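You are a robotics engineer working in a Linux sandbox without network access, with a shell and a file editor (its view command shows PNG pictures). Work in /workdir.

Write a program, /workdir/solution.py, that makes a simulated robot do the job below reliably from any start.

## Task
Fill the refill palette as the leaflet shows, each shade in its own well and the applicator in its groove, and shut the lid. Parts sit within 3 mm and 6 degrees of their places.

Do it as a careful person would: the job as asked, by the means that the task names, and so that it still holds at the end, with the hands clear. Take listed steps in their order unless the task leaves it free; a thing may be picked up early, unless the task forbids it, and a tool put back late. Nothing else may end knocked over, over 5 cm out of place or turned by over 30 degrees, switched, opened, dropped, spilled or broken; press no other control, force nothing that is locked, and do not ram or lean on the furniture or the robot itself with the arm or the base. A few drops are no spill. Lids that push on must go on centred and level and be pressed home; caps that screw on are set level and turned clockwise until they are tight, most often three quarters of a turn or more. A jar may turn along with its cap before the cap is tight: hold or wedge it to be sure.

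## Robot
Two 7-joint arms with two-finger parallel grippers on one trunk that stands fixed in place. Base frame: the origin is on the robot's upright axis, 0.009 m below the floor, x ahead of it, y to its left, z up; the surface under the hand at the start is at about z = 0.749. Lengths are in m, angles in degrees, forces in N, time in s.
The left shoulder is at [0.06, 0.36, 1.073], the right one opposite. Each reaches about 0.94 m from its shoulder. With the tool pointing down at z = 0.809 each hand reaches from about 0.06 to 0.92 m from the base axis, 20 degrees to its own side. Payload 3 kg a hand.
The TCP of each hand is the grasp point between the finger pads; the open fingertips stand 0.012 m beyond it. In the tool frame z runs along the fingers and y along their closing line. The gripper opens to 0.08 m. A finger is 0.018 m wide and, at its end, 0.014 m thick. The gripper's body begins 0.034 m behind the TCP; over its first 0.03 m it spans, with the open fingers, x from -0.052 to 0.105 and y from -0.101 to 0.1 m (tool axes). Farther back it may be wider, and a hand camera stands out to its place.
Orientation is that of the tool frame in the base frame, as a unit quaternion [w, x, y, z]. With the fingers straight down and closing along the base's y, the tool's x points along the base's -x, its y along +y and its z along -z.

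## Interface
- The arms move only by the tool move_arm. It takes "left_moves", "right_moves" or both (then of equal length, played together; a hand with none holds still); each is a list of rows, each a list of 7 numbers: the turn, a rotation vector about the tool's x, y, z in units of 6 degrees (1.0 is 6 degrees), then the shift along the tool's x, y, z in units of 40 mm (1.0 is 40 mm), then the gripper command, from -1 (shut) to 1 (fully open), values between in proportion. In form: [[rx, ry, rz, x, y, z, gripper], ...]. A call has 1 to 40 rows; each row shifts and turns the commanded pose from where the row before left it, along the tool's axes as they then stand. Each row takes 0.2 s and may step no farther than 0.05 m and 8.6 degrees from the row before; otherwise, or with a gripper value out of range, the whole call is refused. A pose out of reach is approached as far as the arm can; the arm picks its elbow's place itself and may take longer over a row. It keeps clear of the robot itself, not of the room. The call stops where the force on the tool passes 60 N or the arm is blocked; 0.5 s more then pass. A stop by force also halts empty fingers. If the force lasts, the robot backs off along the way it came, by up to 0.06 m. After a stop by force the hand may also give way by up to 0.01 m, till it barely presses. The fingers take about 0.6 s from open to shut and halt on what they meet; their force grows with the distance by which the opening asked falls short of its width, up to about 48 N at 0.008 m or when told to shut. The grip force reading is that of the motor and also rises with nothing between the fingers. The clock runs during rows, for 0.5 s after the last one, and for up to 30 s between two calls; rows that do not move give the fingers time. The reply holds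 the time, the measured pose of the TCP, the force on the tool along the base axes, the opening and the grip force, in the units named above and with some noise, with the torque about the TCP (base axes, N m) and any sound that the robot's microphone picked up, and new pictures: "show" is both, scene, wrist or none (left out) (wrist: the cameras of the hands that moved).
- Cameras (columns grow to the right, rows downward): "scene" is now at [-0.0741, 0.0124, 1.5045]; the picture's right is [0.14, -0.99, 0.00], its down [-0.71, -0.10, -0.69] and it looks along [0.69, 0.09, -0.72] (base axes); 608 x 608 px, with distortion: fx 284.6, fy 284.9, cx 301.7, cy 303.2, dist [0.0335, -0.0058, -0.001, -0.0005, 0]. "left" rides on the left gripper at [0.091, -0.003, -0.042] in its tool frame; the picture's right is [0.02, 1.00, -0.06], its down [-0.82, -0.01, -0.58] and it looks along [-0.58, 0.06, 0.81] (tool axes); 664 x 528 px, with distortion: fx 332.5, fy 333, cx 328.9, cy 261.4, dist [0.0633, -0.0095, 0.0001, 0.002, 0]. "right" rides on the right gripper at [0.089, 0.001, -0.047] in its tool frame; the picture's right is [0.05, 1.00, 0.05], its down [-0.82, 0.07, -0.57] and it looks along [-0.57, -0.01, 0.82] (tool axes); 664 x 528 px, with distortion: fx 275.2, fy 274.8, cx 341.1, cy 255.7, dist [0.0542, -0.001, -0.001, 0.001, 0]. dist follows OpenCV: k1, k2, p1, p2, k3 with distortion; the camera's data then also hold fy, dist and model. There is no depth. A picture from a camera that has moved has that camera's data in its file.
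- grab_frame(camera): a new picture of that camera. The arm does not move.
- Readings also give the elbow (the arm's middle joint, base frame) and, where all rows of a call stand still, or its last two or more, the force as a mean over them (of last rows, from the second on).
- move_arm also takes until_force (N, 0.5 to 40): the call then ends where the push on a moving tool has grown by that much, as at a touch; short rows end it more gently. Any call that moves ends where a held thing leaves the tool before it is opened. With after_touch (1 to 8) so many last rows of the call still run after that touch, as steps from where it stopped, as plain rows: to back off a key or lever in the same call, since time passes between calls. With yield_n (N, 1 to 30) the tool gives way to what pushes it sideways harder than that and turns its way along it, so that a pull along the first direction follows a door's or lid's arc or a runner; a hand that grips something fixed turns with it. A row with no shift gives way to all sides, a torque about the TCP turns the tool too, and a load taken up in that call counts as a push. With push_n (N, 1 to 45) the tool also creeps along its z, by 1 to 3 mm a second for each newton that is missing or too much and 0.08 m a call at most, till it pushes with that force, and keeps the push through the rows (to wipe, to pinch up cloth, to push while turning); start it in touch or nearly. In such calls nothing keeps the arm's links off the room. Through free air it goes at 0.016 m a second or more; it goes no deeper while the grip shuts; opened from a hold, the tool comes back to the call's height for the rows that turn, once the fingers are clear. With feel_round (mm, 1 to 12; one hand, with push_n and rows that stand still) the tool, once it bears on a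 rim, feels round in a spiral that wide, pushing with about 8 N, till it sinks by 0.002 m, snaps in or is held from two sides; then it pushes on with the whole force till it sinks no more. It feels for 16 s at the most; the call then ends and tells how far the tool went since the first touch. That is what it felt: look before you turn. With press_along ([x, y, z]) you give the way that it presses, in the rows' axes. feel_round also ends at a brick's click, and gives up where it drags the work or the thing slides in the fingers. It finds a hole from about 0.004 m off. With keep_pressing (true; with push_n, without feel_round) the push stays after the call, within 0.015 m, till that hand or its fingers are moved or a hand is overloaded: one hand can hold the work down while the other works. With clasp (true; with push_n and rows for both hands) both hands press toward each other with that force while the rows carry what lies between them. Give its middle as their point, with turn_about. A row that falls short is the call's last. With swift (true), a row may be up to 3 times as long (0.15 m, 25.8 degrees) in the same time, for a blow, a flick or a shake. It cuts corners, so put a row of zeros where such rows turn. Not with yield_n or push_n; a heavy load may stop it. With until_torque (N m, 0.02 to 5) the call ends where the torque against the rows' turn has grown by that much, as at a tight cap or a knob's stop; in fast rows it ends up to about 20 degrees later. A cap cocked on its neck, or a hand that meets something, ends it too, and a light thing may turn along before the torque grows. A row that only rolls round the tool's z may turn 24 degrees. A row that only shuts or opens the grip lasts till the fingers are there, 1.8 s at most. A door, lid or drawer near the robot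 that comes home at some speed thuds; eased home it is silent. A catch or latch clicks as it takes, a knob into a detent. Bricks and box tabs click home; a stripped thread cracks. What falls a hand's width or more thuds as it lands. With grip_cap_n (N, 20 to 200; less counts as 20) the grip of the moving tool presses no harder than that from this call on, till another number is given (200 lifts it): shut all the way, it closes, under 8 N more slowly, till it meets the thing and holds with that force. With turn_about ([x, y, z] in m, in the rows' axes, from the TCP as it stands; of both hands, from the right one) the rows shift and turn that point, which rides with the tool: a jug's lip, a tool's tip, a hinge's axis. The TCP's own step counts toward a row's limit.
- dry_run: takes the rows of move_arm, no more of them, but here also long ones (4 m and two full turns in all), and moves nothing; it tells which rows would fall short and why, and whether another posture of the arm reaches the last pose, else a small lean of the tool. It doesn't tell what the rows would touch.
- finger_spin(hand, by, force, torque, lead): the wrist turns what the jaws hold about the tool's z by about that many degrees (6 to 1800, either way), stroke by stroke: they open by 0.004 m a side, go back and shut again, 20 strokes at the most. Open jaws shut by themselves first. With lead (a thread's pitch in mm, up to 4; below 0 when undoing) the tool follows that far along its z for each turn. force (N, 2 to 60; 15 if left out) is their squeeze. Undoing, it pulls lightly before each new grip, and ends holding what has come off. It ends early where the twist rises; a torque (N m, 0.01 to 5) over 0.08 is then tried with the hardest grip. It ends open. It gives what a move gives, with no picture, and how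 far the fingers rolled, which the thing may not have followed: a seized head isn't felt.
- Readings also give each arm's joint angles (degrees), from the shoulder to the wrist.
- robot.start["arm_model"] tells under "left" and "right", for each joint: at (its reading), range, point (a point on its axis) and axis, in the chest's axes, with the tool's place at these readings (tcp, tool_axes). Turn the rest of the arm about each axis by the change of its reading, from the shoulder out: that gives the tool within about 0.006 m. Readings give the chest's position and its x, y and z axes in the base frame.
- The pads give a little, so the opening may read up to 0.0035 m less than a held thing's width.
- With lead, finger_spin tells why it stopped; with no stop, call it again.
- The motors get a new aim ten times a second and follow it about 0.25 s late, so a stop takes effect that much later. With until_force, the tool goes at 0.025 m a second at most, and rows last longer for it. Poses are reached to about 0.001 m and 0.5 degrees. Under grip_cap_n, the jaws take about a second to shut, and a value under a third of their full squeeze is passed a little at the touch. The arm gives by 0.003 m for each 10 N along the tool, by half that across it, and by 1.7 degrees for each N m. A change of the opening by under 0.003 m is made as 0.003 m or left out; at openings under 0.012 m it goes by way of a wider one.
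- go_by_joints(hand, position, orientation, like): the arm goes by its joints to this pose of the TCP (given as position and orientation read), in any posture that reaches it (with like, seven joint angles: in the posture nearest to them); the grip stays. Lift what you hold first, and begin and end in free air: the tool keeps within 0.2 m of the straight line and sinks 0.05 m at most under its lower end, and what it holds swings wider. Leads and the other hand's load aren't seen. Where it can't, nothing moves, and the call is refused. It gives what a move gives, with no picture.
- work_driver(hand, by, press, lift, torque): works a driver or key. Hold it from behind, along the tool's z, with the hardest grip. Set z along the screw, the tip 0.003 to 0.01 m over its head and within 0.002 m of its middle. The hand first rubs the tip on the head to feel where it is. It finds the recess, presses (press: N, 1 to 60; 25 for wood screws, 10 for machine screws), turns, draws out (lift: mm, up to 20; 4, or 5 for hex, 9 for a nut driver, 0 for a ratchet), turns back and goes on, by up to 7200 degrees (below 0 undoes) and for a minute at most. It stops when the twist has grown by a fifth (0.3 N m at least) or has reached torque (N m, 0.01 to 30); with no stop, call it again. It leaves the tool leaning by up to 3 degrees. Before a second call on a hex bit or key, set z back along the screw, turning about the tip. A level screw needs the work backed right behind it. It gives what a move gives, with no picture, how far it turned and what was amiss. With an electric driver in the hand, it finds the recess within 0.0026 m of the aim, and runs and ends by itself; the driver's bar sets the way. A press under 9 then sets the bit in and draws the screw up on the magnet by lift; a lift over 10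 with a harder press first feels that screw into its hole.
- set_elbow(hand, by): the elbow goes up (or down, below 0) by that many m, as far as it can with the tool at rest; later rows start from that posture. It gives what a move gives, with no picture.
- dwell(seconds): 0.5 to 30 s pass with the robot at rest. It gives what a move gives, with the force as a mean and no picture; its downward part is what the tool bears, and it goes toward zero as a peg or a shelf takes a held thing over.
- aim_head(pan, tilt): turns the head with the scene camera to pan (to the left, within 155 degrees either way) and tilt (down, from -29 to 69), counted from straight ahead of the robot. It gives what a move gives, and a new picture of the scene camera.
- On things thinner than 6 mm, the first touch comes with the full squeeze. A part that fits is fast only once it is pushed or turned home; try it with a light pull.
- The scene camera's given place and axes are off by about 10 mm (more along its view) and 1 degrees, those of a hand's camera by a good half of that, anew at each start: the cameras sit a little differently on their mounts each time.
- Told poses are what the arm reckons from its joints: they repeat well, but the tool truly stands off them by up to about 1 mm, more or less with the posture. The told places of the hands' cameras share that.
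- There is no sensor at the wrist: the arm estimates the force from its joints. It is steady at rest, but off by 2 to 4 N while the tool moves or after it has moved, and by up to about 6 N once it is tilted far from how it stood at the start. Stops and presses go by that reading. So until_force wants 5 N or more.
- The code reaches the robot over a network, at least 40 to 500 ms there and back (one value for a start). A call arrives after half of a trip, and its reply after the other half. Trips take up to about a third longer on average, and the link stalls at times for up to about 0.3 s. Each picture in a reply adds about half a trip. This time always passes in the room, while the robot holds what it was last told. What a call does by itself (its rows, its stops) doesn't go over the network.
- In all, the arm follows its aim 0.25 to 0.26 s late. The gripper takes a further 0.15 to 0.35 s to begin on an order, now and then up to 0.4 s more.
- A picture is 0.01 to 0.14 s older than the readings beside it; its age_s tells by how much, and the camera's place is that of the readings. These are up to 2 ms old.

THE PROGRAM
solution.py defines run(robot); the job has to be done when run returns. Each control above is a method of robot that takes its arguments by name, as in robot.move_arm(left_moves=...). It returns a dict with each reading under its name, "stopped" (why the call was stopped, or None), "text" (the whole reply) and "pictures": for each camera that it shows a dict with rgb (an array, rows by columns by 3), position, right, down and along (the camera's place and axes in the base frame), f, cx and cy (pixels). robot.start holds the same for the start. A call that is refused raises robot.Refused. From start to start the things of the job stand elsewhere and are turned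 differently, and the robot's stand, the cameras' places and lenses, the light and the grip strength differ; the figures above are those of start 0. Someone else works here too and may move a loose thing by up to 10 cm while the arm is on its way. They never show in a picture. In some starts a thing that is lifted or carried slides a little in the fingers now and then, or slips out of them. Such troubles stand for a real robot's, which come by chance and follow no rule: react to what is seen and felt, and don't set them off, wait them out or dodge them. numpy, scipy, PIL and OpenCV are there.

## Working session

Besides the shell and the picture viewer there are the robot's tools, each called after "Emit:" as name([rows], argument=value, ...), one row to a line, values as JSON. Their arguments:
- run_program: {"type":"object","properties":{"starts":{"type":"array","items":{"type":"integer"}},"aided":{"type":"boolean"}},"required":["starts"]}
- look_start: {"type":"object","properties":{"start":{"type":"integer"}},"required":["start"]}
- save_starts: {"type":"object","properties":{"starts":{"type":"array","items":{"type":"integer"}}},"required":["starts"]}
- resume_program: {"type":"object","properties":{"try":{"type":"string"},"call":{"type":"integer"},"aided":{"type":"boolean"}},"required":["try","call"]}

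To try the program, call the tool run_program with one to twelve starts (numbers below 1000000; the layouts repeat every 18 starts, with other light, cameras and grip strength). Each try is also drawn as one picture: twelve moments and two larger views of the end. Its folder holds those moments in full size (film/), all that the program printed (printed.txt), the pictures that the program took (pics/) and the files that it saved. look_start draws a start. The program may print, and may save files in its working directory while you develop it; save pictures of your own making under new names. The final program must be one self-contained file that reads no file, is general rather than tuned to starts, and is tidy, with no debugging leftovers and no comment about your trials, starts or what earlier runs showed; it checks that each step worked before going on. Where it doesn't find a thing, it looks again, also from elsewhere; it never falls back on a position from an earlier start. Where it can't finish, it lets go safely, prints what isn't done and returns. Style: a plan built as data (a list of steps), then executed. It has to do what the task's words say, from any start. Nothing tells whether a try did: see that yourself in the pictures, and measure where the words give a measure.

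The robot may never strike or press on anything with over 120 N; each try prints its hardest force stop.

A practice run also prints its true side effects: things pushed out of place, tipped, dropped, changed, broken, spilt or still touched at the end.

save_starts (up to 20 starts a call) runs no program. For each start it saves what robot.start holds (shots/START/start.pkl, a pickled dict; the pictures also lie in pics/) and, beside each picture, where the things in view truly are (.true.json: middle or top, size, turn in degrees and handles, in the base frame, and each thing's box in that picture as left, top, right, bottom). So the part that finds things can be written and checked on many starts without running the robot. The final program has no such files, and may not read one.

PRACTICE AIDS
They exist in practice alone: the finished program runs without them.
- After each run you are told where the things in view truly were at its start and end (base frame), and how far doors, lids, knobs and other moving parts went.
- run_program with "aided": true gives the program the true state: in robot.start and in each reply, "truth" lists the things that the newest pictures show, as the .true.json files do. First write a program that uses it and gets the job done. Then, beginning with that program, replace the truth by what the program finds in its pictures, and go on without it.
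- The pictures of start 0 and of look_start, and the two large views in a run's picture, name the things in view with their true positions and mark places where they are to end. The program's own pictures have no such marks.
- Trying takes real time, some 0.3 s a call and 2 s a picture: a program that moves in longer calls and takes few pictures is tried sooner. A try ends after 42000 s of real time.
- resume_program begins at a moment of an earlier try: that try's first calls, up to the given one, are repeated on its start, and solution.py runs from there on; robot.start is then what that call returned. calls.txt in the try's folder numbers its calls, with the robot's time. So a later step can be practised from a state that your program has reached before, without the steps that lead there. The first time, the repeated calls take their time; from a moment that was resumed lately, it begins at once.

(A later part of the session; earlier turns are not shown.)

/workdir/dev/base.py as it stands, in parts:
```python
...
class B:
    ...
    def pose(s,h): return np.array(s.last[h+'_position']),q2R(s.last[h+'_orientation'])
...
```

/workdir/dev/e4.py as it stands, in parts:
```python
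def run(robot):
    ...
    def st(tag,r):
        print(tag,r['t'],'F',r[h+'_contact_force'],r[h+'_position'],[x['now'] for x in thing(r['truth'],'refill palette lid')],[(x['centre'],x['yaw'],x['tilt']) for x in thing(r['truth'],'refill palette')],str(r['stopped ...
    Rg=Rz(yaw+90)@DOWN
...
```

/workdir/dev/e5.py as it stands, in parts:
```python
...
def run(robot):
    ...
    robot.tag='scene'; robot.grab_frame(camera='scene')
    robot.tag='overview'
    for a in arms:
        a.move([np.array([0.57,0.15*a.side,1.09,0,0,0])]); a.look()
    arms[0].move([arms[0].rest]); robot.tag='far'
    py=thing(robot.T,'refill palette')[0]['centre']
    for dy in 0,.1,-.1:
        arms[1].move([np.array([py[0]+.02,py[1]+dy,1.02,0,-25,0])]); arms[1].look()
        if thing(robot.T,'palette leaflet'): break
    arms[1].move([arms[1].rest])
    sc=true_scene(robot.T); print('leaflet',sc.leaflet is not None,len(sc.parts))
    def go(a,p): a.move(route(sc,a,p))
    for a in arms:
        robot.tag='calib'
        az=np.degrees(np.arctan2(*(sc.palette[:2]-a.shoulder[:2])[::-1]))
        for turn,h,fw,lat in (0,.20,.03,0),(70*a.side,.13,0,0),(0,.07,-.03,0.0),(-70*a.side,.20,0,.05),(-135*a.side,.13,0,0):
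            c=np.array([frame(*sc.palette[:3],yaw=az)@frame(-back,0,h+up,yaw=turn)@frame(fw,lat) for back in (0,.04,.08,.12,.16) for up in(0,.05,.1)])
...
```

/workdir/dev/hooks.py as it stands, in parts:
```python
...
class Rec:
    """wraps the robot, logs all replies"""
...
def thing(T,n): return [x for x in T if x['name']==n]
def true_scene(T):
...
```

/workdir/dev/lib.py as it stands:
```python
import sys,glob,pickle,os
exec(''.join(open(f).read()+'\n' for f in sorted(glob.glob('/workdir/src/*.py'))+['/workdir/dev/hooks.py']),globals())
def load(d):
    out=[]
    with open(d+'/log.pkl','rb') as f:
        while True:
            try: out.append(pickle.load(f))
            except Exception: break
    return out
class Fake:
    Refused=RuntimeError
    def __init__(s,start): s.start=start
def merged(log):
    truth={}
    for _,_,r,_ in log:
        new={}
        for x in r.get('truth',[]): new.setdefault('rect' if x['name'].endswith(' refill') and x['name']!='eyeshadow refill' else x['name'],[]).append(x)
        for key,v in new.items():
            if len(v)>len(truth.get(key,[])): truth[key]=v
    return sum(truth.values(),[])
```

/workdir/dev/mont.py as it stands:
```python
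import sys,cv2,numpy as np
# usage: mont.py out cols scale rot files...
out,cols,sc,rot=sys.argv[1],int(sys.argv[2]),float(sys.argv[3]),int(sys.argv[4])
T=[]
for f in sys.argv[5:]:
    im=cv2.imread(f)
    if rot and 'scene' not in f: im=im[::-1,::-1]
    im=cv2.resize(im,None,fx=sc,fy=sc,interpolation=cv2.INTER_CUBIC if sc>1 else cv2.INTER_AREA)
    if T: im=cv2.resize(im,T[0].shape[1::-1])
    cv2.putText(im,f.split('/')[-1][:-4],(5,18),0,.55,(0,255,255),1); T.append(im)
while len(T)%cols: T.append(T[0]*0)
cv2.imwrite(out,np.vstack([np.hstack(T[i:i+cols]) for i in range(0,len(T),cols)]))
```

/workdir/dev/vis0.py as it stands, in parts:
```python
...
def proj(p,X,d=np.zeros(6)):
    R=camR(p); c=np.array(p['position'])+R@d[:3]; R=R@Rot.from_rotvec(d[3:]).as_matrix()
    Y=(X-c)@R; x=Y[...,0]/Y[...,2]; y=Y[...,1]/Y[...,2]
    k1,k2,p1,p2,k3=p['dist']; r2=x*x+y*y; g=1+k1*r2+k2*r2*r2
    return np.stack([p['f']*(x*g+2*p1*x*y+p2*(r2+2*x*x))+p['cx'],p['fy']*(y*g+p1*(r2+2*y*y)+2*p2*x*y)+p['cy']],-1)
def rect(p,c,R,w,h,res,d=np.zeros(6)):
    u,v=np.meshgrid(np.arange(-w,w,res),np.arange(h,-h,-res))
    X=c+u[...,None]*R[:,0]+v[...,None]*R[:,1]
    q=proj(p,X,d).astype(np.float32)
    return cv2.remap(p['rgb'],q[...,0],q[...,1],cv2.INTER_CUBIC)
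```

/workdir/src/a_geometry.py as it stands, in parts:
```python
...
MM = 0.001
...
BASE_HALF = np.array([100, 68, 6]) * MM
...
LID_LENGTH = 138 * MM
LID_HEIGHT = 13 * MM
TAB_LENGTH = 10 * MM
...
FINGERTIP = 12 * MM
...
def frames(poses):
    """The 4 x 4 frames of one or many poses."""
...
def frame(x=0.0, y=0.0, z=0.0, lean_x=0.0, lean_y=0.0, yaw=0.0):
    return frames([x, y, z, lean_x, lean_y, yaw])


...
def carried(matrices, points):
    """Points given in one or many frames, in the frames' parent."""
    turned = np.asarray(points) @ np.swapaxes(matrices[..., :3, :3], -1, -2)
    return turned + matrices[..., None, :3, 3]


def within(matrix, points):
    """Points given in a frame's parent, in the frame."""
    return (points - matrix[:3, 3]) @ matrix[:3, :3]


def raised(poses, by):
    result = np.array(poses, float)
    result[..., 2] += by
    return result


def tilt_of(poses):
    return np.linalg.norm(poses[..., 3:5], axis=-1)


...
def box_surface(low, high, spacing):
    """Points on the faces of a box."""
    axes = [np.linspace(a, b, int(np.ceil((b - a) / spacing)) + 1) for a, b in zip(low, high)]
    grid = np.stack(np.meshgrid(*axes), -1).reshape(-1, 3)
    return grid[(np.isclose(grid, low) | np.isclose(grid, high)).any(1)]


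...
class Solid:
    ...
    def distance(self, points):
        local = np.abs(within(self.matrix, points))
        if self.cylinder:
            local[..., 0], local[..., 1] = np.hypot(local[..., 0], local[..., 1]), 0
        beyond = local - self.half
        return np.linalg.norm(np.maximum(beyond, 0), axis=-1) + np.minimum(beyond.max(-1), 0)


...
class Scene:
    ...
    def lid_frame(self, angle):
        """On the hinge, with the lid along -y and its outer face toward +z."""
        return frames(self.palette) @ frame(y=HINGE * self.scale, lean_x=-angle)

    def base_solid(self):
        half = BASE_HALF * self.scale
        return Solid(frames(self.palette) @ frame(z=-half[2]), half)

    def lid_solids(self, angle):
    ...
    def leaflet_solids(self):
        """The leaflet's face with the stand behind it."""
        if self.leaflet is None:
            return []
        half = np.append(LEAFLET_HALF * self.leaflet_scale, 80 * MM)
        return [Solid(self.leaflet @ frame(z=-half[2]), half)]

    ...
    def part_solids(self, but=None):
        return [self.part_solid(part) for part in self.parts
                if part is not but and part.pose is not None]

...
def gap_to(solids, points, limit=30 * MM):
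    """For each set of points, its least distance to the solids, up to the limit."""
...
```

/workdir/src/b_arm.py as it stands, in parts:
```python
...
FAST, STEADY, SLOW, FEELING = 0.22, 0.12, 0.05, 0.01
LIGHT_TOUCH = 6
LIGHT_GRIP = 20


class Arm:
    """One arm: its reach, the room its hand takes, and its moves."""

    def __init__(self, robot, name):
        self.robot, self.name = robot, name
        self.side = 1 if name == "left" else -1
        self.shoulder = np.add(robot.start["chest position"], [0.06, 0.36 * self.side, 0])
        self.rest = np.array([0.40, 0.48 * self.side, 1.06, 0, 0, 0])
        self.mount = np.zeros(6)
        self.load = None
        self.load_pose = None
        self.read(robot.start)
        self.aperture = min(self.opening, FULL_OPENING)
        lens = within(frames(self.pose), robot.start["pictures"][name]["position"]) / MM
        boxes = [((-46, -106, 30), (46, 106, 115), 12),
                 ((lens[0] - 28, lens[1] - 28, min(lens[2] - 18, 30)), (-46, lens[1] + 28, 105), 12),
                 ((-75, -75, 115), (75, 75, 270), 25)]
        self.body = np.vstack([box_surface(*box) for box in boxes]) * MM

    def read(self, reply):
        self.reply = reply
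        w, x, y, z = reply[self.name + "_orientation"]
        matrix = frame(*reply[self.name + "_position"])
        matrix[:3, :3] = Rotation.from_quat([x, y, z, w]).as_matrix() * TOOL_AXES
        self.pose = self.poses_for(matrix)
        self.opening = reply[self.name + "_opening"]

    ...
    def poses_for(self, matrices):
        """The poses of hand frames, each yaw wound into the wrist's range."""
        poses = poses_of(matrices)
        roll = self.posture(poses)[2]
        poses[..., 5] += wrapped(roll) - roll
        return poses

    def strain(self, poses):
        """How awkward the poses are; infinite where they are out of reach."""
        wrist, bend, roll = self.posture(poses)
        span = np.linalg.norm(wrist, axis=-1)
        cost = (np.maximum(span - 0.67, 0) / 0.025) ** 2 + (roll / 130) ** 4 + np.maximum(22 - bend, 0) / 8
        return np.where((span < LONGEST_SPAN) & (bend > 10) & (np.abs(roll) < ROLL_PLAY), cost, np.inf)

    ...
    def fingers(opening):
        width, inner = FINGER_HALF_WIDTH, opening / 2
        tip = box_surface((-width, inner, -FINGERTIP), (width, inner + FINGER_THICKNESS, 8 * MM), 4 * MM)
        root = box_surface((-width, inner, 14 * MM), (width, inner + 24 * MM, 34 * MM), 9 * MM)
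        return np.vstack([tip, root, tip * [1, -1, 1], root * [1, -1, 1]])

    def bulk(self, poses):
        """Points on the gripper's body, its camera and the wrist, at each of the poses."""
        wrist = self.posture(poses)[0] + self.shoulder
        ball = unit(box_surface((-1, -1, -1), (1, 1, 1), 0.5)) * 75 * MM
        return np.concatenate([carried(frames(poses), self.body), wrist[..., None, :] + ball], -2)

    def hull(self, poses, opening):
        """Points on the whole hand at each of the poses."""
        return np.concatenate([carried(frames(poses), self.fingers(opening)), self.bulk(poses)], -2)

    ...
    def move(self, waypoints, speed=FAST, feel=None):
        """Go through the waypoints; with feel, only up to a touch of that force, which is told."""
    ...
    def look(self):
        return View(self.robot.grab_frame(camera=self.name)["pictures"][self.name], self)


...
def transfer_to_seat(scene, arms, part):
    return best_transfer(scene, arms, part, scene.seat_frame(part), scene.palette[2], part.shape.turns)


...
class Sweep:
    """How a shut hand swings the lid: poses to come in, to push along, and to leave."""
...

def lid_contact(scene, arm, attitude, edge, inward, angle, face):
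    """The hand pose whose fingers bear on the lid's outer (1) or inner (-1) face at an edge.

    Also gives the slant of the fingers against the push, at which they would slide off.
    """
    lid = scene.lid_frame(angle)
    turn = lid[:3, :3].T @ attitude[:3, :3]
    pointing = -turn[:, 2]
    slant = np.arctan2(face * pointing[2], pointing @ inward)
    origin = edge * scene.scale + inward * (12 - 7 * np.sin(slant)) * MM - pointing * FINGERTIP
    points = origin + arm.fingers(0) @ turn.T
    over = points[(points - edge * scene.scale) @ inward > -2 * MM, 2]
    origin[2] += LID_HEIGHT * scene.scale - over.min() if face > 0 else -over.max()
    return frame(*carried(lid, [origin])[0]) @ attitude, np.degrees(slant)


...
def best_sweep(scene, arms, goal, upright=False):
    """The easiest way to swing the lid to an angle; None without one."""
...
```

```bash
cd /workdir && mkdir -p data && for i in $(seq 0 17); do d=$(ls -d runs/009_start$i runs/010_start$i runs/011_start$i 2>/dev/null); ln -sfn ../$d data/c$i; done; python - <<'E'
exec(open('/workdir/dev/lib.py').read())
for i in 10,2,8,17:
    L=load(f'data/c{i}'); last={}
    for n,(name,k,r,tag) in enumerate(L):
        for x in r.get('truth',[]):
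            if x['name']=='eyeshadow refill': continue
            if x['name']=='shade board': continue
            v=(*x['centre'],x.get('yaw',0)/1000)
            if x['name'] in last and np.abs(np.subtract(v,last[x['name']][0])).max()>.0015: print(i,x['name'],'between',last[x['name']][1],'and',(n,tag),v)
            last[x['name']]=(v,(n,tag))
L=load('data/c10')
for n,(name,k,r,tag) in enumerate(L):
    if tag=='touch':
        a='left' if 'left_moves' in k else 'right'
        print(n,a,r[a+'_position'],r[a+'_opening'],r[a+'_contact_force'],r['stopped'] and r['stopped'][:40])
sc={}
for i in range(18):
    L=load(f'data/c{i}'); T=merged(L); x=thing(T,'palette leaflet')[0]; print(i,x['centre'],x['size'],x['yaw'],end=' | ')
    sc[i]=(T,{k:v for k,v in L[0][2].items() if k!='pictures'}|{'pictures':{c:{k:v for k,v in p.items() if k!='rgb'} for c,p in L[0][2]['pictures'].items()}})
pickle.dump(sc,open('data/truth.pkl','wb'))
E
```

```text
10 refill palette between (39, 'close eyesh7') and (40, 'close eyesh7') (0.64, -0.036, 0.754, -0.066)
10 refill palette lid between (39, 'close eyesh7') and (40, 'close eyesh7') (0.756, 0.015, 0.797, 0.0)
17 bronzer refill between (88, 'close bronz2') and (89, 'close bronz2') (0.618, -0.073, 0.753, 0.172)
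22 left [0.6226, -0.0293, 0.813] 0.0199 [-0.3, 0.3, -3.3] None
23 left [0.6216, -0.0293, 0.7819] 0.0199 [-0.2, 2.7, -1.4] None
24 left [0.6216, -0.0301, 0.7722] 0.0199 [-2.1, 0.9, -4.8] stopped in row 8 (left hand): the force 
25 left [0.6217, -0.0295, 0.812] 0.0199 [-2.1, 2.1, -4.2] None
57 right [0.6221, -0.0292, 0.8117] 0.0202 [-0.4, 0.4, -2.4] None
58 right [0.6215, -0.0298, 0.7821] 0.0202 [1.3, 1.4, -1.1] None
59 right [0.6223, -0.0296, 0.7727] 0.0202 [1.3, 1.8, -1.2] stopped in row 9 (right hand): the force
60 right [0.6214, -0.0297, 0.8114] 0.0202 [2.9, 1.8, -1.5] None
0 [0.936, -0.034, 0.882] [0.42, 0.193, 0.265] -91.0 | 1 [0.942, 0.11, 0.874] [0.42, 0.193, 0.265] -93.0 | 2 [0.923, -0.167, 0.877] [0.42, 0.193, 0.265] -98.0 | 3 [0.975, 0.034, 0.881] [0.42, 0.193, 0.265] -99.0 | 4 [0.94, 0.047, 0.877] [0.42, 0.193, 0.265] -82.0 | 5 [1.008, 0.053, 0.875] [0.42, 0.193, 0.265] -90.0 | 6 [0.965, 0.021, 0.868] [0.42, 0.193, 0.265] -86.0 | 7 [0.93, 0.059, 0.872] [0.42, 0.193, 0.265] -87.0 | 8 [0.948, -0.201, 0.882] [0.42, 0.193, 0.265] -103.0 | 9 [0.905, 0.186, 0.878] [0.42, 0.193, 0.265] -82.0 | 10 [0.959, 0.012, 0.881] [0.42, 0.193, 0.265] -86.0 | 11 [0.895, 0.066, 0.87] [0.42, 0.193, 0.265] -89.0 | 12 [1.006, 0.033, 0.865] [0.42, 0.193, 0.265] -78.0 | 13 [0.98, 0.101, 0.868] [0.42, 0.193, 0.265] -91.0 | 14 [0.976, 0.01, 0.876] [0.42, 0.193, 0.265] -80.0 | 15 [0.963, 0.027, 0.869] [0.42, 0.193, 0.265] -103.0 | 16 [0.941, -0.259, 0.873] [0.42, 0.193, 0.265] -99.0 | 17 [0.953, 0.177, 0.874] [0.42, 0.193, 0.265] -86.0 | 
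```

```bash
cd /workdir && python - <<'E'
exec(open('/workdir/dev/lib.py').read())
L=load('data/c10'); sc=true_scene(merged(L)); a=Arm(Fake(L[0][2]),'left')
print(within(frames(a.pose), L[0][2]["pictures"]['left']["position"]))
for n in range(35,44):
    name,k,r,tag=L[n]
    if name=='move_arm':
        a.read(r); h=a.hull(a.pose,a.opening); d=np.min([s.distance(h) for s in sc.lid_solids(140)],0)
        print(n,tag,a.pose,a.opening,len(k['left_moves']),'gap',d.min().round(4),within(frames(a.pose),h[d.argmin()]),r['left_contact_force'])
    else: cv2.imwrite(f'dev/p{n}.png',r['pictures']['left']['rgb'][...,::-1])
for i in range(18):
    L=load(f'data/c{i}'); sc=true_scene(merged(L)); A={n:Arm(Fake(L[0][2]),n) for n in ('left','right')}; out=[]
    for name,k,r,tag in L:
        if name=='move_arm':
            a=A['left' if 'left_moves' in k else 'right']; a.read(r); h=a.hull(a.pose,a.opening); d=np.min([s.distance(h) for s in sc.lid_solids(140)],0)
            if d.min()<.005: out.append((round(d.min()*1e3,1),(within(frames(a.pose),h[d.argmin()])*1e3).round().tolist()))
    if out: print(i,out)
E
python dev/mont.py dev/a.png 2 0.8 1 dev/p38.png dev/p40.png; rm dev/p*.png
```

```text
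[-0.0882  0.0015  0.0434]
36 close eyesh3 [ 0.651   0.2563  0.8067 -0.1147  0.1145  0.1146] 0.0382 4 gap 0.0639 [ 0.046 -0.106  0.03 ] [0.2, 1.8, -3.5]
38 close eyesh7 [  0.754    0.0908   0.8563  -9.5111  -2.3779 -75.2354] 0.0798 14 gap 0.0103 [-0.009   0.0399 -0.012 ] [-1.9, 1.3, -1.7]
40 close eyesh7 [  0.7411   0.1492   0.8072  -9.9651  -2.6143 -75.0741] 0.0378 4 gap 0.002 [0.046  0.0236 0.03  ] [-0.3, 0.5, -1.3]
42 close bronz2 [  0.6146   0.2161   0.8553  -0.0719  -0.0893 -77.6596] 0.08 6 gap 0.0964 [0.046 0.106 0.03 ] [-1.9, 1.9, -2.6]
10 [(np.float64(2.0), [46.0, 24.0, 30.0])][ WARN:0@0.006] global loadsave.cpp:275 findDecoder imread_('dev/p38.png'): can't open/read file: check file path/integrity
Traceback (most recent call last):
  File "/workdir/dev/mont.py", line 7, in <module>
    if rot and 'scene' not in f: im=im[::-1,::-1]
                                    ~~^^^^^^^^^^^
TypeError: 'NoneType' object is not subscriptable
```

View /workdir/dev/a.png

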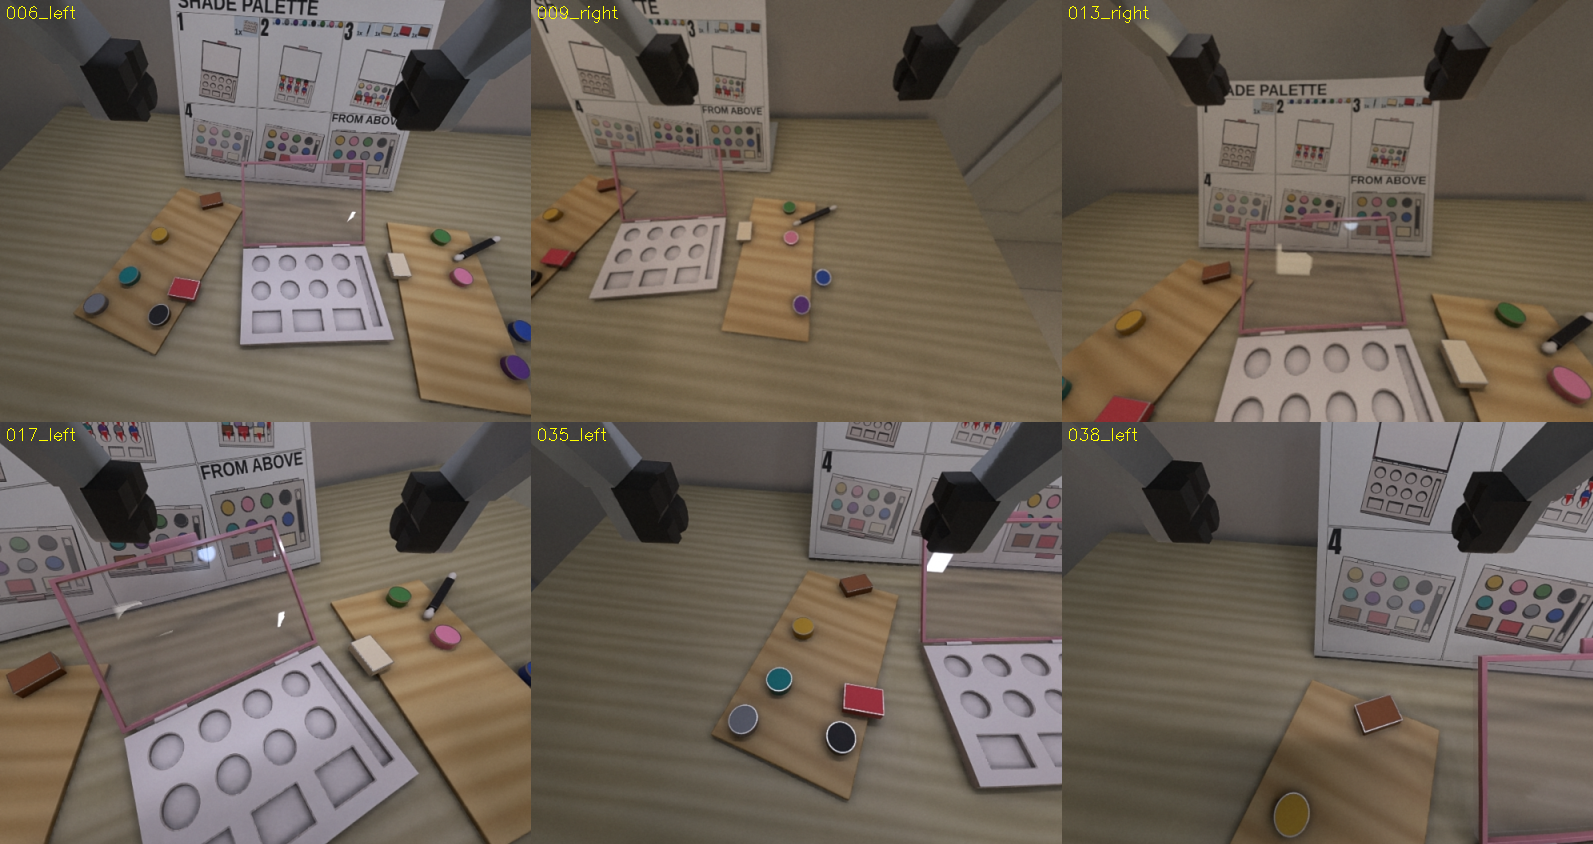

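```bash
cd /workdir && cat > dev/e6.py <<'E'
class View:
    def __init__(s,p,a): pass
def run(robot):
    robot=Rec(robot)
    arms=[Arm(robot,'left'),Arm(robot,'right')]
    l,a=arms
    robot.tag='hand'
    l.move([np.array([0.50,0.25,1.06,0,0,0])]); a.move([np.array([0.50,-0.2,1.06,0,0,0])])
    a.aperture=.036; a.move([np.array([0.50,-0.2,0.98,0,0,0])])
    l.move([np.array([0.50,0.12,1.12,-50,0,-90])]); l.look()
    a.move([np.array([0.50,-0.2,0.98,0,0,90])]); l.look()
    l.move([l.rest]); a.move([a.rest])
    for yaw,h,d0 in (0,50,58),(0,80,58),(0,32,58),(90,50,112):
        robot.grab_frame(camera='scene'); sc=true_scene(robot.T); a.aperture=.036
        ext=within(frames(sc.palette),carried(sc.lid_frame(sc.lid),np.array([[0,-.148,0],[0,-.138,.013]])*sc.scale))
        P=lambda d:a.poses_for(frames(sc.palette)@frame(0,ext[:,1].max()+d*MM,ext[:,2].mean()-h*MM,yaw=-90+yaw))
        a.move([raised(P(d0+10),.15)]); a.move([P(d0+10)],STEADY)
        for d in range(d0,d0-40,-2):
            a.move([P(d)],SLOW); robot.grab_frame(camera='scene'); s2=true_scene(robot.T)
            if abs(s2.lid-sc.lid)>.3 or np.abs(s2.palette-sc.palette)[:2].max()>.0005:
                print(yaw,h,'contact at',d,within(frames(sc.palette),a.pose[:3])[1]-ext[:,1].max(),s2.lid,(s2.palette-sc.palette)[:2]); break
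        a.move([P(d0+10)],SLOW); a.move([raised(P(d0+10),.15)]); a.move([a.rest])
E
cat src/a_geometry.py src/b_arm.py dev/hooks.py dev/e6.py > solution.py
```

```text
(no output)
```

Emit:
run_program(starts=[8], aided=true)

```text
start 8: the program ran to its end; ended at 100 s after 85 calls; force stops 0; side effects: none; picture: runs/012_start8/film.png
truly, at the start (base frame, m): refill palette middle [0.657, -0.069, 0.756], turned 71.0 degrees; eyeshadow refill middle [0.768, 0.193, 0.761], turned 144.0 degrees; eyeshadow refill middle [0.649, 0.251, 0.756], turned 133.0 degrees; eyeshadow refill middle [0.639, -0.212, 0.761], turned -16.0 degrees; eyeshadow refill middle [0.705, 0.107, 0.761], turned -5.0 degrees; eyeshadow refill middle [0.552, -0.245, 0.761], turned -29.0 degrees; eyeshadow refill middle [0.763, -0.258, 0.761], turned 160.0 degrees; eyeshadow refill middle [0.778, -0.317, 0.756], turned 0.0 degrees; eyeshadow refill middle [0.684, 0.155, 0.761], turned -48.0 degrees; bronzer refill middle [0.612, 0.163, 0.761], turned -114.0 degrees; blush refill middle [0.818, 0.149, 0.761], turned -149.0 degrees; highlighter refill middle [0.717, -0.238, 0.761], turned -137.0 degrees; applicator middle [0.676, -0.344, 0.761], turned 65.0 degrees; refill palette lid middle [0.529, -0.025, 0.802], turned to 140.0 degrees (shut 0.0, open 140.0); shade board middle [0.639, -0.267, 0.752], turned -106.0 degrees; shade board middle [0.724, 0.147, 0.752], turned -87.0 degrees
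truly, at the end (base frame, m): refill palette middle [0.663, -0.071, 0.756], turned 71.0 degrees; eyeshadow refill middle [0.768, 0.193, 0.761], turned 144.0 degrees; eyeshadow refill middle [0.649, 0.251, 0.756], turned 133.0 degrees; eyeshadow refill middle [0.639, -0.212, 0.761], turned -16.0 degrees; eyeshadow refill middle [0.705, 0.107, 0.761], turned -5.0 degrees; eyeshadow refill middle [0.552, -0.245, 0.761], turned -29.0 degrees; eyeshadow refill middle [0.763, -0.258, 0.761], turned 160.0 degrees; eyeshadow refill middle [0.778, -0.317, 0.756], turned 0.0 degrees; eyeshadow refill middle [0.684, 0.155, 0.761], turned -48.0 degrees; bronzer refill middle [0.612, 0.163, 0.761], turned -114.0 degrees; blush refill middle [0.818, 0.149, 0.761], turned -149.0 degrees; highlighter refill middle [0.717, -0.238, 0.761], turned -137.0 degrees; applicator middle [0.676, -0.344, 0.761], turned 65.0 degrees; shade board middle [0.639, -0.267, 0.752], turned -106.0 degrees
truly, parts that move: refill palette lid turns from 0 (shut) to 140 (open) degrees: 140 at the start, 140 to 140 on the way, 140 at the end
0 50 contact at 58 0.05749477807255121 140.0 [ 0.002 -0.001]
0 80 contact at 58 0.058032561681166106 140.0 [0.001 0.   ]
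0 32 contact at 20 0.019164994832070764 140.0 [0.001 0.   ]
90 50 contact at 106 0.10565034347306437 140.0 [ 0.002 -0.001]
```

```bash
cd /workdir && python - <<'E'
exec(open('/workdir/dev/lib.py').read())
sys.path.insert(0,'dev'); from vis0 import proj
L=load('runs/012_start8'); a=Arm(Fake(L[0][2]),'right'); out=[]
for name,k,r,tag in L:
    if name=='move_arm': a.read(r)
    elif tag=='hand':
        p=r['pictures']['left']; im=p['rgb'][...,::-1].copy()
        for q in proj(p,a.hull(a.pose,a.opening)[:-98]): cv2.circle(im,tuple(int(x) for x in q),0,(0,255,255),-1)
        out.append(im[::-1,::-1])
cv2.imwrite('dev/a.png',np.hstack(out))
E
```

```text
Traceback (most recent call last):
  File "<stdin>", line 7, in <module>
KeyError: 'left'
```

View /workdir/dev/a.png

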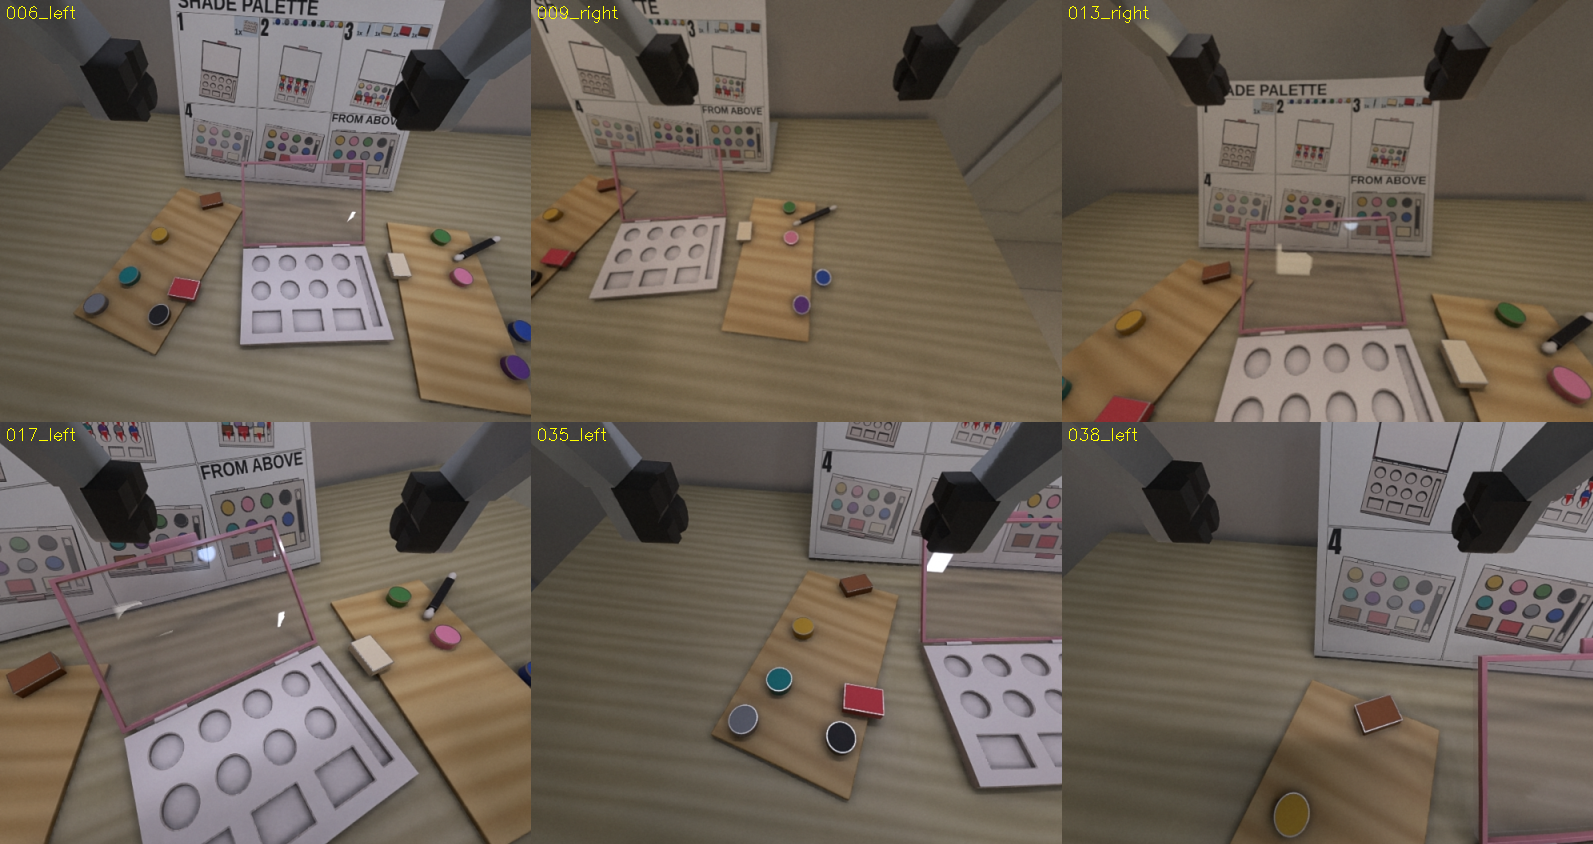

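```bash
cd /workdir && rm -f dev/a.png && echo "if os.path.exists('/workdir/dev/a.png'): os.remove('/workdir/dev/a.png')" >> dev/lib.py && python - <<'E'
exec(open('/workdir/dev/lib.py').read())
sys.path.insert(0,'dev'); from vis0 import proj
L=load('runs/012_start8'); a=Arm(Fake(L[0][2]),'right'); out=[]
for name,k,r,tag in L:
    if name=='move_arm': a.read(r)
    elif tag=='hand' and 'left' in r['pictures']:
        p=r['pictures']['left']; im=p['rgb'][...,::-1].copy()
        for q in proj(p,a.hull(a.pose,a.opening)[:-98]): cv2.circle(im,tuple(int(x) for x in q),0,(0,255,255),-1)
        out.append(im[::-1,::-1])
cv2.imwrite('dev/a.png',np.hstack(out))
E
```

```text
(no output)
```

View /workdir/dev/a.png

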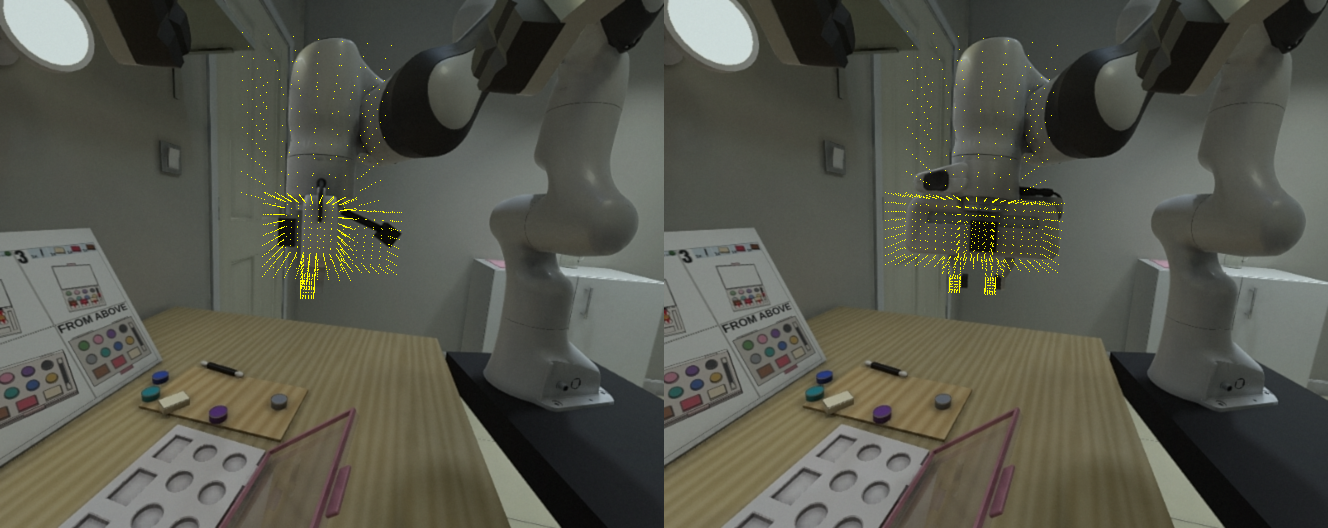

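```bash
cd /workdir && python - <<'E'
exec(open('/workdir/dev/lib.py').read())
sys.path.insert(0,'dev'); from vis0 import proj,rect
L=load('runs/012_start8'); a=Arm(Fake(L[0][2]),'right'); out=[]
for name,k,r,tag in L:
    if name=='move_arm': a.read(r)
    elif tag=='hand' and 'left' in r['pictures']:
        p=r['pictures']['left']; F=frames(a.pose); R=F[:3,[len(out),2]]
        im=rect(p,F[:3,3]+[0,0,.09],R,.14,.12,.0005)[...,::-1]
        im=(255*(im/160).clip(0,1)**.6).astype(np.uint8).copy()
        for x in range(-120,121,20): cv2.line(im,(280+2*x,470),(280+2*x,480),(0,255,255)); cv2.putText(im,str(x),(268+2*x,465),0,.35,(0,255,255))
        for z in range(0,200,20): cv2.line(im,(0,420-2*z),(10,420-2*z),(0,255,255)); cv2.putText(im,str(z),(12,424-2*z),0,.35,(0,255,255))
        out.append(im); print(within(F,np.array(p['position'])))
cv2.imwrite('dev/a.png',np.hstack(out))
T=pickle.load(open('data/truth.pkl','rb'))
X=np.array([within(frames(Arm(Fake(s),n).pose),s['pictures'][n]['position']) for t,s in T.values() for n in('left','right')]); print(X.min(0),X.max(0)); print(sorted(round(s['pictures'][n]['f']) for t,s in T.values() for n in('left','right')))
E
```

```text
[-0.005   0.4131  0.0959]
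[0.4128 0.0032 0.0987]
[-0.0927 -0.006   0.0407] [-0.081   0.0071  0.0467]
[266, 270, 275, 277, 278, 278, 280, 284, 289, 297, 300, 300, 300, 301, 301, 311, 311, 312, 312, 317, 317, 321, 321, 324, 326, 326, 329, 330, 330, 332, 332, 332, 334, 339, 343, 348]
```

View /workdir/dev/a.png

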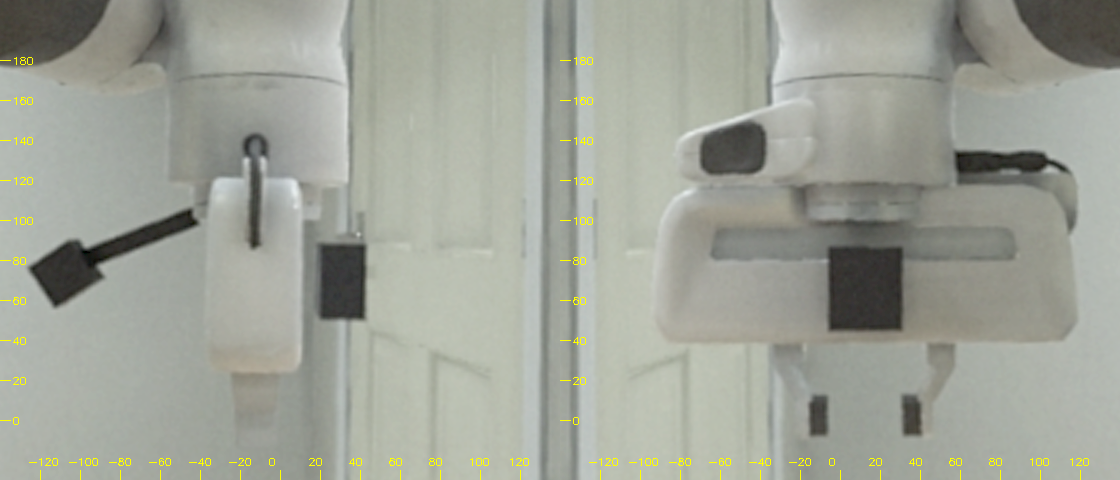

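```bash
cd /workdir && python - <<'E'
s=open('src/b_arm.py').read()
i=s.index('        lens = within('); j=s.index('    def read(')
s=s[:i]+'''        x, y, _ = within(frames(self.pose), robot.start["pictures"][name]["position"]) / MM
        camera = [((x - 28, y - 18, 56), (x + 14, y + 18, 90), 9), ((x - 16, y - 18, 44), (x + 6, y + 18, 56), 9)]
        self.body = np.vstack([box_surface(*box) for box in HAND_BOXES + camera]) * MM

'''+s[j:]
s=s.replace('LIGHT_GRIP = 20\n','''LIGHT_GRIP = 20
# The gripper's body and the wrist, in mm: two corners of each box and the spacing of its points.
HAND_BOXES = [((-23, -104, 33), (23, 104, 135), 10), ((-34, -50, 75), (34, 50, 115), 12),
              ((23, -18, 45), (55, 18, 88), 9), ((-80, -10, 70), (-34, 10, 106), 12),
              ((0, -84, 112), (84, 0, 160), 17), ((-54, -54, 112), (54, 54, 300), 27)]
''')
open('src/b_arm.py','w').write(s)
E
cat > dev/t3.py <<'E'
exec(open('/workdir/dev/lib.py').read())
TT=pickle.load(open('data/truth.pkl','rb'))
for i in [int(x) for x in sys.argv[1:]] or range(18):
    T,st=TT[i]; sc=true_scene(T); arms=[Arm(Fake(st),n) for n in('left','right')]; out=[]
    for p in sc.parts:
        t=transfer_to_seat(sc,arms,p)
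        if not t or t.cost>5: out.append((p.name,t and round(float(t.cost),1),(within(frames(sc.palette),p.pose[:3])[:2]*1e3).round().tolist()))
        p.seated=True
    w=best_sweep(sc,arms,45)
    print(i,out,'sweep',w and (w.arm.name,round(float(w.cost),1),w.arc[0][3:].round().tolist()))
E
python dev/t3.py
```

```text
0 [('eyesh3', None, [51.0, 131.0]), ('eyesh6', 5.8, [31.0, 218.0]), ('highl2', None, [-68.0, 186.0]), ('appli0', 6.0, [34.0, -297.0])] sweep ('left', 1.8, [-30.0, -3.0, -84.0])
1 [('bronz0', 5.2, [-163.0, 171.0])] sweep None
2 [] sweep None
3 [] sweep None
4 [('eyesh4', 5.9, [-129.0, 132.0]), ('highl2', 5.2, [191.0, 112.0])] sweep ('left', 3.5, [-51.0, -31.0, 121.0])
5 [] sweep None
6 [] sweep ('right', 5.2, [57.0, -17.0, -107.0])
7 [] sweep ('left', 3.5, [-52.0, -30.0, 120.0])
8 [('bronz0', 6.8, [205.0, 117.0])] sweep ('right', 1.7, [-10.0, -28.0, 161.0])
9 [('highl2', 6.2, [151.0, 142.0])] sweep ('left', 3.0, [-57.0, -19.0, 108.0])
10 [] sweep ('left', 3.1, [-56.0, -20.0, 110.0])
11 [('eyesh4', None, [121.0, 169.0])] sweep None
12 [('eyesh3', None, [67.0, 229.0]), ('eyesh4', 15.8, [149.0, 223.0]), ('blush1', None, [124.0, 122.0])] sweep ('right', 4.0, [57.0, -18.0, -107.0])
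13 [('eyesh2', 13.8, [-118.0, 151.0])] sweep None
14 [('eyesh5', 10.4, [-138.0, 186.0])] sweep None
15 [('bronz2', 12.9, [274.0, -240.0]), ('appli0', 8.7, [-274.0, -172.0])] sweep ('right', 1.7, [-4.0, -30.0, 172.0])
16 [('blush1', 9.8, [-272.0, 146.0]), ('highl2', 6.6, [148.0, 132.0])] sweep ('right', 3.0, [56.0, -21.0, -111.0])
17 [('eyesh0', 8.0, [264.0, 100.0])] sweep None
```

```bash
cd /workdir && python - <<'E'
s=open('src/b_arm.py').read()
i=s.index('def lid_contact(')
s=s[:i]+'''def lid_contact(scene, attitudes, edge, inward, angle, face):
    """The hand frames whose fingers bear on the lid's outer (1) or inner (-1) face at an edge.

    Also gives the slants of the fingers against the push, at which they would slide off.
    """
    lid = scene.lid_frame(angle)
    turns = lid[:3, :3].T @ attitudes[:, :3, :3]
    pointing = -turns[..., 2]
    slants = np.arctan2(face * pointing[:, 2], pointing @ inward)
    origins = edge + np.outer(13 - 7 * np.sin(-np.abs(slants)) * (slants > 0), inward) * MM - pointing * FINGERTIP
    points = origins[:, None] + Arm.fingers(0) @ np.swapaxes(turns, 1, 2)
    nearest = np.where((points - edge) @ inward > -2 * MM, face * points[..., 2], 1).min(1)
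    origins[:, 2] += (face > 0) * LID_HEIGHT * scene.scale - face * nearest
    matrices = attitudes.copy()
    matrices[:, :3, 3] = carried(lid, origins)
    along_edge = np.abs(pointing @ np.cross(inward, [0, 0, 1]))
    return matrices, np.where(along_edge < 0.6, np.degrees(slants), 180)


def best_sweep(scene, arms, goal):
    """The easiest way to swing the lid to an angle; None without one."""
    face = 1 if goal < scene.lid else -1
    count = int(abs(goal - scene.lid) / 7) + 2
    angles = np.concatenate([[scene.lid + 8 * face], np.linspace(scene.lid, goal, count), [goal + 7 * face]])
    lids = [scene.lid_solids(angle) for angle in np.clip(angles, *sorted([scene.lid, goal]))]
    solids = scene.leaflet_solids() + scene.part_solids() + [scene.base_solid()]
    leans = [(0, 0)] + [(tilt * np.cos(bearing), tilt * np.sin(bearing))
                        for tilt in (15, 30, 45, 60) for bearing in np.radians(range(0, 360, 15))]
    attitudes = frame(yaw=scene.palette[5]) @ frames([(0, 0, 0, *lean, yaw) for lean in leans
                                                      for yaw in range(0, 360, 30)])
    edges = [((0, -LID_LENGTH - TAB_LENGTH * (face > 0), 0), (0, 1, 0))]
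    edges += [((side * BASE_HALF[0], inset * MM - LID_LENGTH, 0), (-side, 0, 0))
              for side in (-1, 1) for inset in (18, 36)]
    options = []
    for edge, inward in np.array(edges):
        matrices, slants = map(np.array, zip(*[lid_contact(scene, attitudes, edge * scene.scale, inward, angle, face)
                                               for angle in angles]))
        steady = (slants[1:-1].max(0) < 56) & (slants[1:-1].min(0) > -110)
        matrices, slants = matrices[:, steady], slants[1:-1, steady].max(0)
        back = frame(z=45 * MM)
        for arm in arms:
            poses = arm.poses_for(np.concatenate([matrices[:1] @ back, matrices, matrices[-1:] @ back]))
            costs = arm.strain(poses).max(0) + (np.maximum(slants, 0) / 30) ** 2 + tilt_of(poses[0]) / 30
            costs += 25 * (edge[1] + LID_LENGTH)
            options += [(costs[i], arm, poses[:, i])
                        for i in np.flatnonzero(np.isfinite(costs) & (np.ptp(poses[..., 5], axis=0) < 180))]
    best = None
    for cost, arm, poses in sorted(options, key=lambda option: option[0]):
        if best and cost > best.cost:
            break
        hull = arm.hull(poses, 0)
        gap = min(gap_to(solids, hull).min(), hull[..., 2].min() - scene.table - 8 * MM,
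                  *[gap_to(lid, bulk) for lid, bulk in zip(lids, arm.bulk(poses[1:-1]))])
        cost += max(14 * MM - gap, 0) / (4 * MM)
        if gap > 4 * MM and (not best or cost < best.cost):
            best = Sweep(cost, arm, poses[:2], poses[2:-2], poses[-2:])
    return best
'''
s=s.replace("np.outer(13 - 7 * np.sin(-np.abs(slants)) * (slants > 0), inward)","np.outer(14 - 6 * np.sin(slants), inward)")
open('src/b_arm.py','w').write(s)
E
cat > dev/t5.py <<'E'
exec(open('/workdir/dev/lib.py').read())
TT=pickle.load(open('data/truth.pkl','rb'))
for i in [int(x) for x in sys.argv[1:]] or range(18):
    T,st=TT[i]; sc=true_scene(T); arms=[Arm(Fake(st),n) for n in('left','right')]; out=[]; t0=_time.time()
    for seated,a,b in (0,140,95),(0,95,138),(1,140,95),(1,95,5):
        for p in sc.parts: p.seated=seated
        sc.lid=a; w=best_sweep(sc,arms,b)
        out.append(w and '%s %.1f u%d %s'%(w.arm.name[0],w.cost,within(frames(sc.palette),w.arc[0][:3])[0]*1e3,w.arc[0][3:].round().astype(int)))
    print(i,out,'%.0fs'%(_time.time()-t0))
E
python dev/t5.py
```

```text
0 ['l 1.3 u1 [-30   4 -84]', 'l 0.0 u0 [  0   0 -54]', 'l 1.3 u1 [-30   4 -84]', 'l -0.2 u0 [  0   0 -84]'] 3s
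1 [None, 'l 0.2 u0 [  0   0 -56]', 'l 5.9 u-100 [-57 -19  94]', 'l -0.2 u0 [  0   0 -56]'] 4s
2 [None, 'r 0.0 u0 [ 0  0 51]', None, 'r -0.2 u0 [ 0  0 51]'] 5s
3 [None, 'l 1.0 u0 [ -7 -14 -71]', None, 'l 0.9 u1 [  5 -14 -11]'] 4s
4 ['l 4.4 u-96 [-51 -31 106]', 'l 0.0 u0 [  0   0 -44]', 'l 4.4 u-96 [-51 -31 106]', 'l -0.2 u0 [  0   0 -74]'] 3s
5 [None, 'l 1.2 u1 [  8 -29 -90]', None, 'l 1.2 u0 [  4 -15   0]'] 3s
6 ['r 5.8 u93 [ 57 -17 -92]', 'l 0.5 u-2 [-11 -10 -62]', 'r 5.8 u93 [ 57 -17 -92]', 'l 0.4 u-3 [-15   1 -92]'] 4s
7 ['l 4.3 u-96 [-52 -30 105]', 'l 0.0 u0 [  0   0 -75]', 'l 4.3 u-96 [-52 -30 105]', 'l -0.2 u0 [  0   0 -75]'] 3s
8 ['r 1.2 u0 [-10 -28 161]', 'l 0.0 u0 [  0   0 -79]', 'r 1.2 u0 [-10 -28 161]', 'r -0.2 u0 [ 0  0 71]'] 3s
9 ['l 4.5 u-92 [-60  -3  78]', 'l 0.0 u0 [  0   0 -72]', 'l 3.3 u-93 [-57 -19 108]', 'l -0.2 u0 [  0   0 -72]'] 4s
10 ['l 3.1 u-94 [-60  -5  80]', 'l 0.5 u-2 [-10 -11 -70]', 'l 2.9 u-94 [-60  -5  80]', 'l 0.3 u-2 [-15  -1 -70]'] 3s
11 [None, 'l 0.0 u0 [  0   0 -63]', None, 'l -0.2 u0 [  0   0 -63]'] 4s
12 ['r 5.0 u100 [ 57 -18 -92]', 'r 0.5 u1 [  7 -13  58]', 'r 4.8 u100 [ 57 -18 -92]', 'r 0.4 u3 [15 -1 88]'] 3s
13 ['l 6.7 u-96 [-57 -18  93]', 'l 0.9 u-1 [ -7 -13 -57]', 'l 6.7 u-96 [-57 -18  93]', 'l 0.7 u-2 [-14  -5 -87]'] 3s
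14 ['l 4.5 u-102 [-47 -37 113]', 'r 1.1 u-3 [ -3 -30 113]', 'l 4.5 u-102 [-47 -37 113]', 'r 1.1 u2 [14 -6 23]'] 3s
15 ['r 1.2 u0 [ -4 -30 172]', 'l 0.0 u0 [  0   0 -68]', 'r 1.2 u0 [ -4 -30 172]', 'l -0.2 u0 [  0   0 -68]'] 3s
16 ['r 2.9 u94 [ 60  -6 -81]', 'r 0.0 u0 [ 0  0 69]', 'r 2.9 u94 [ 60  -6 -81]', 'r -0.2 u0 [ 0  0 39]'] 3s
17 [None, 'l 0.5 u0 [ -5 -14 -62]', None, 'l -0.0 u0 [ 0  0 -2]'] 3s
```

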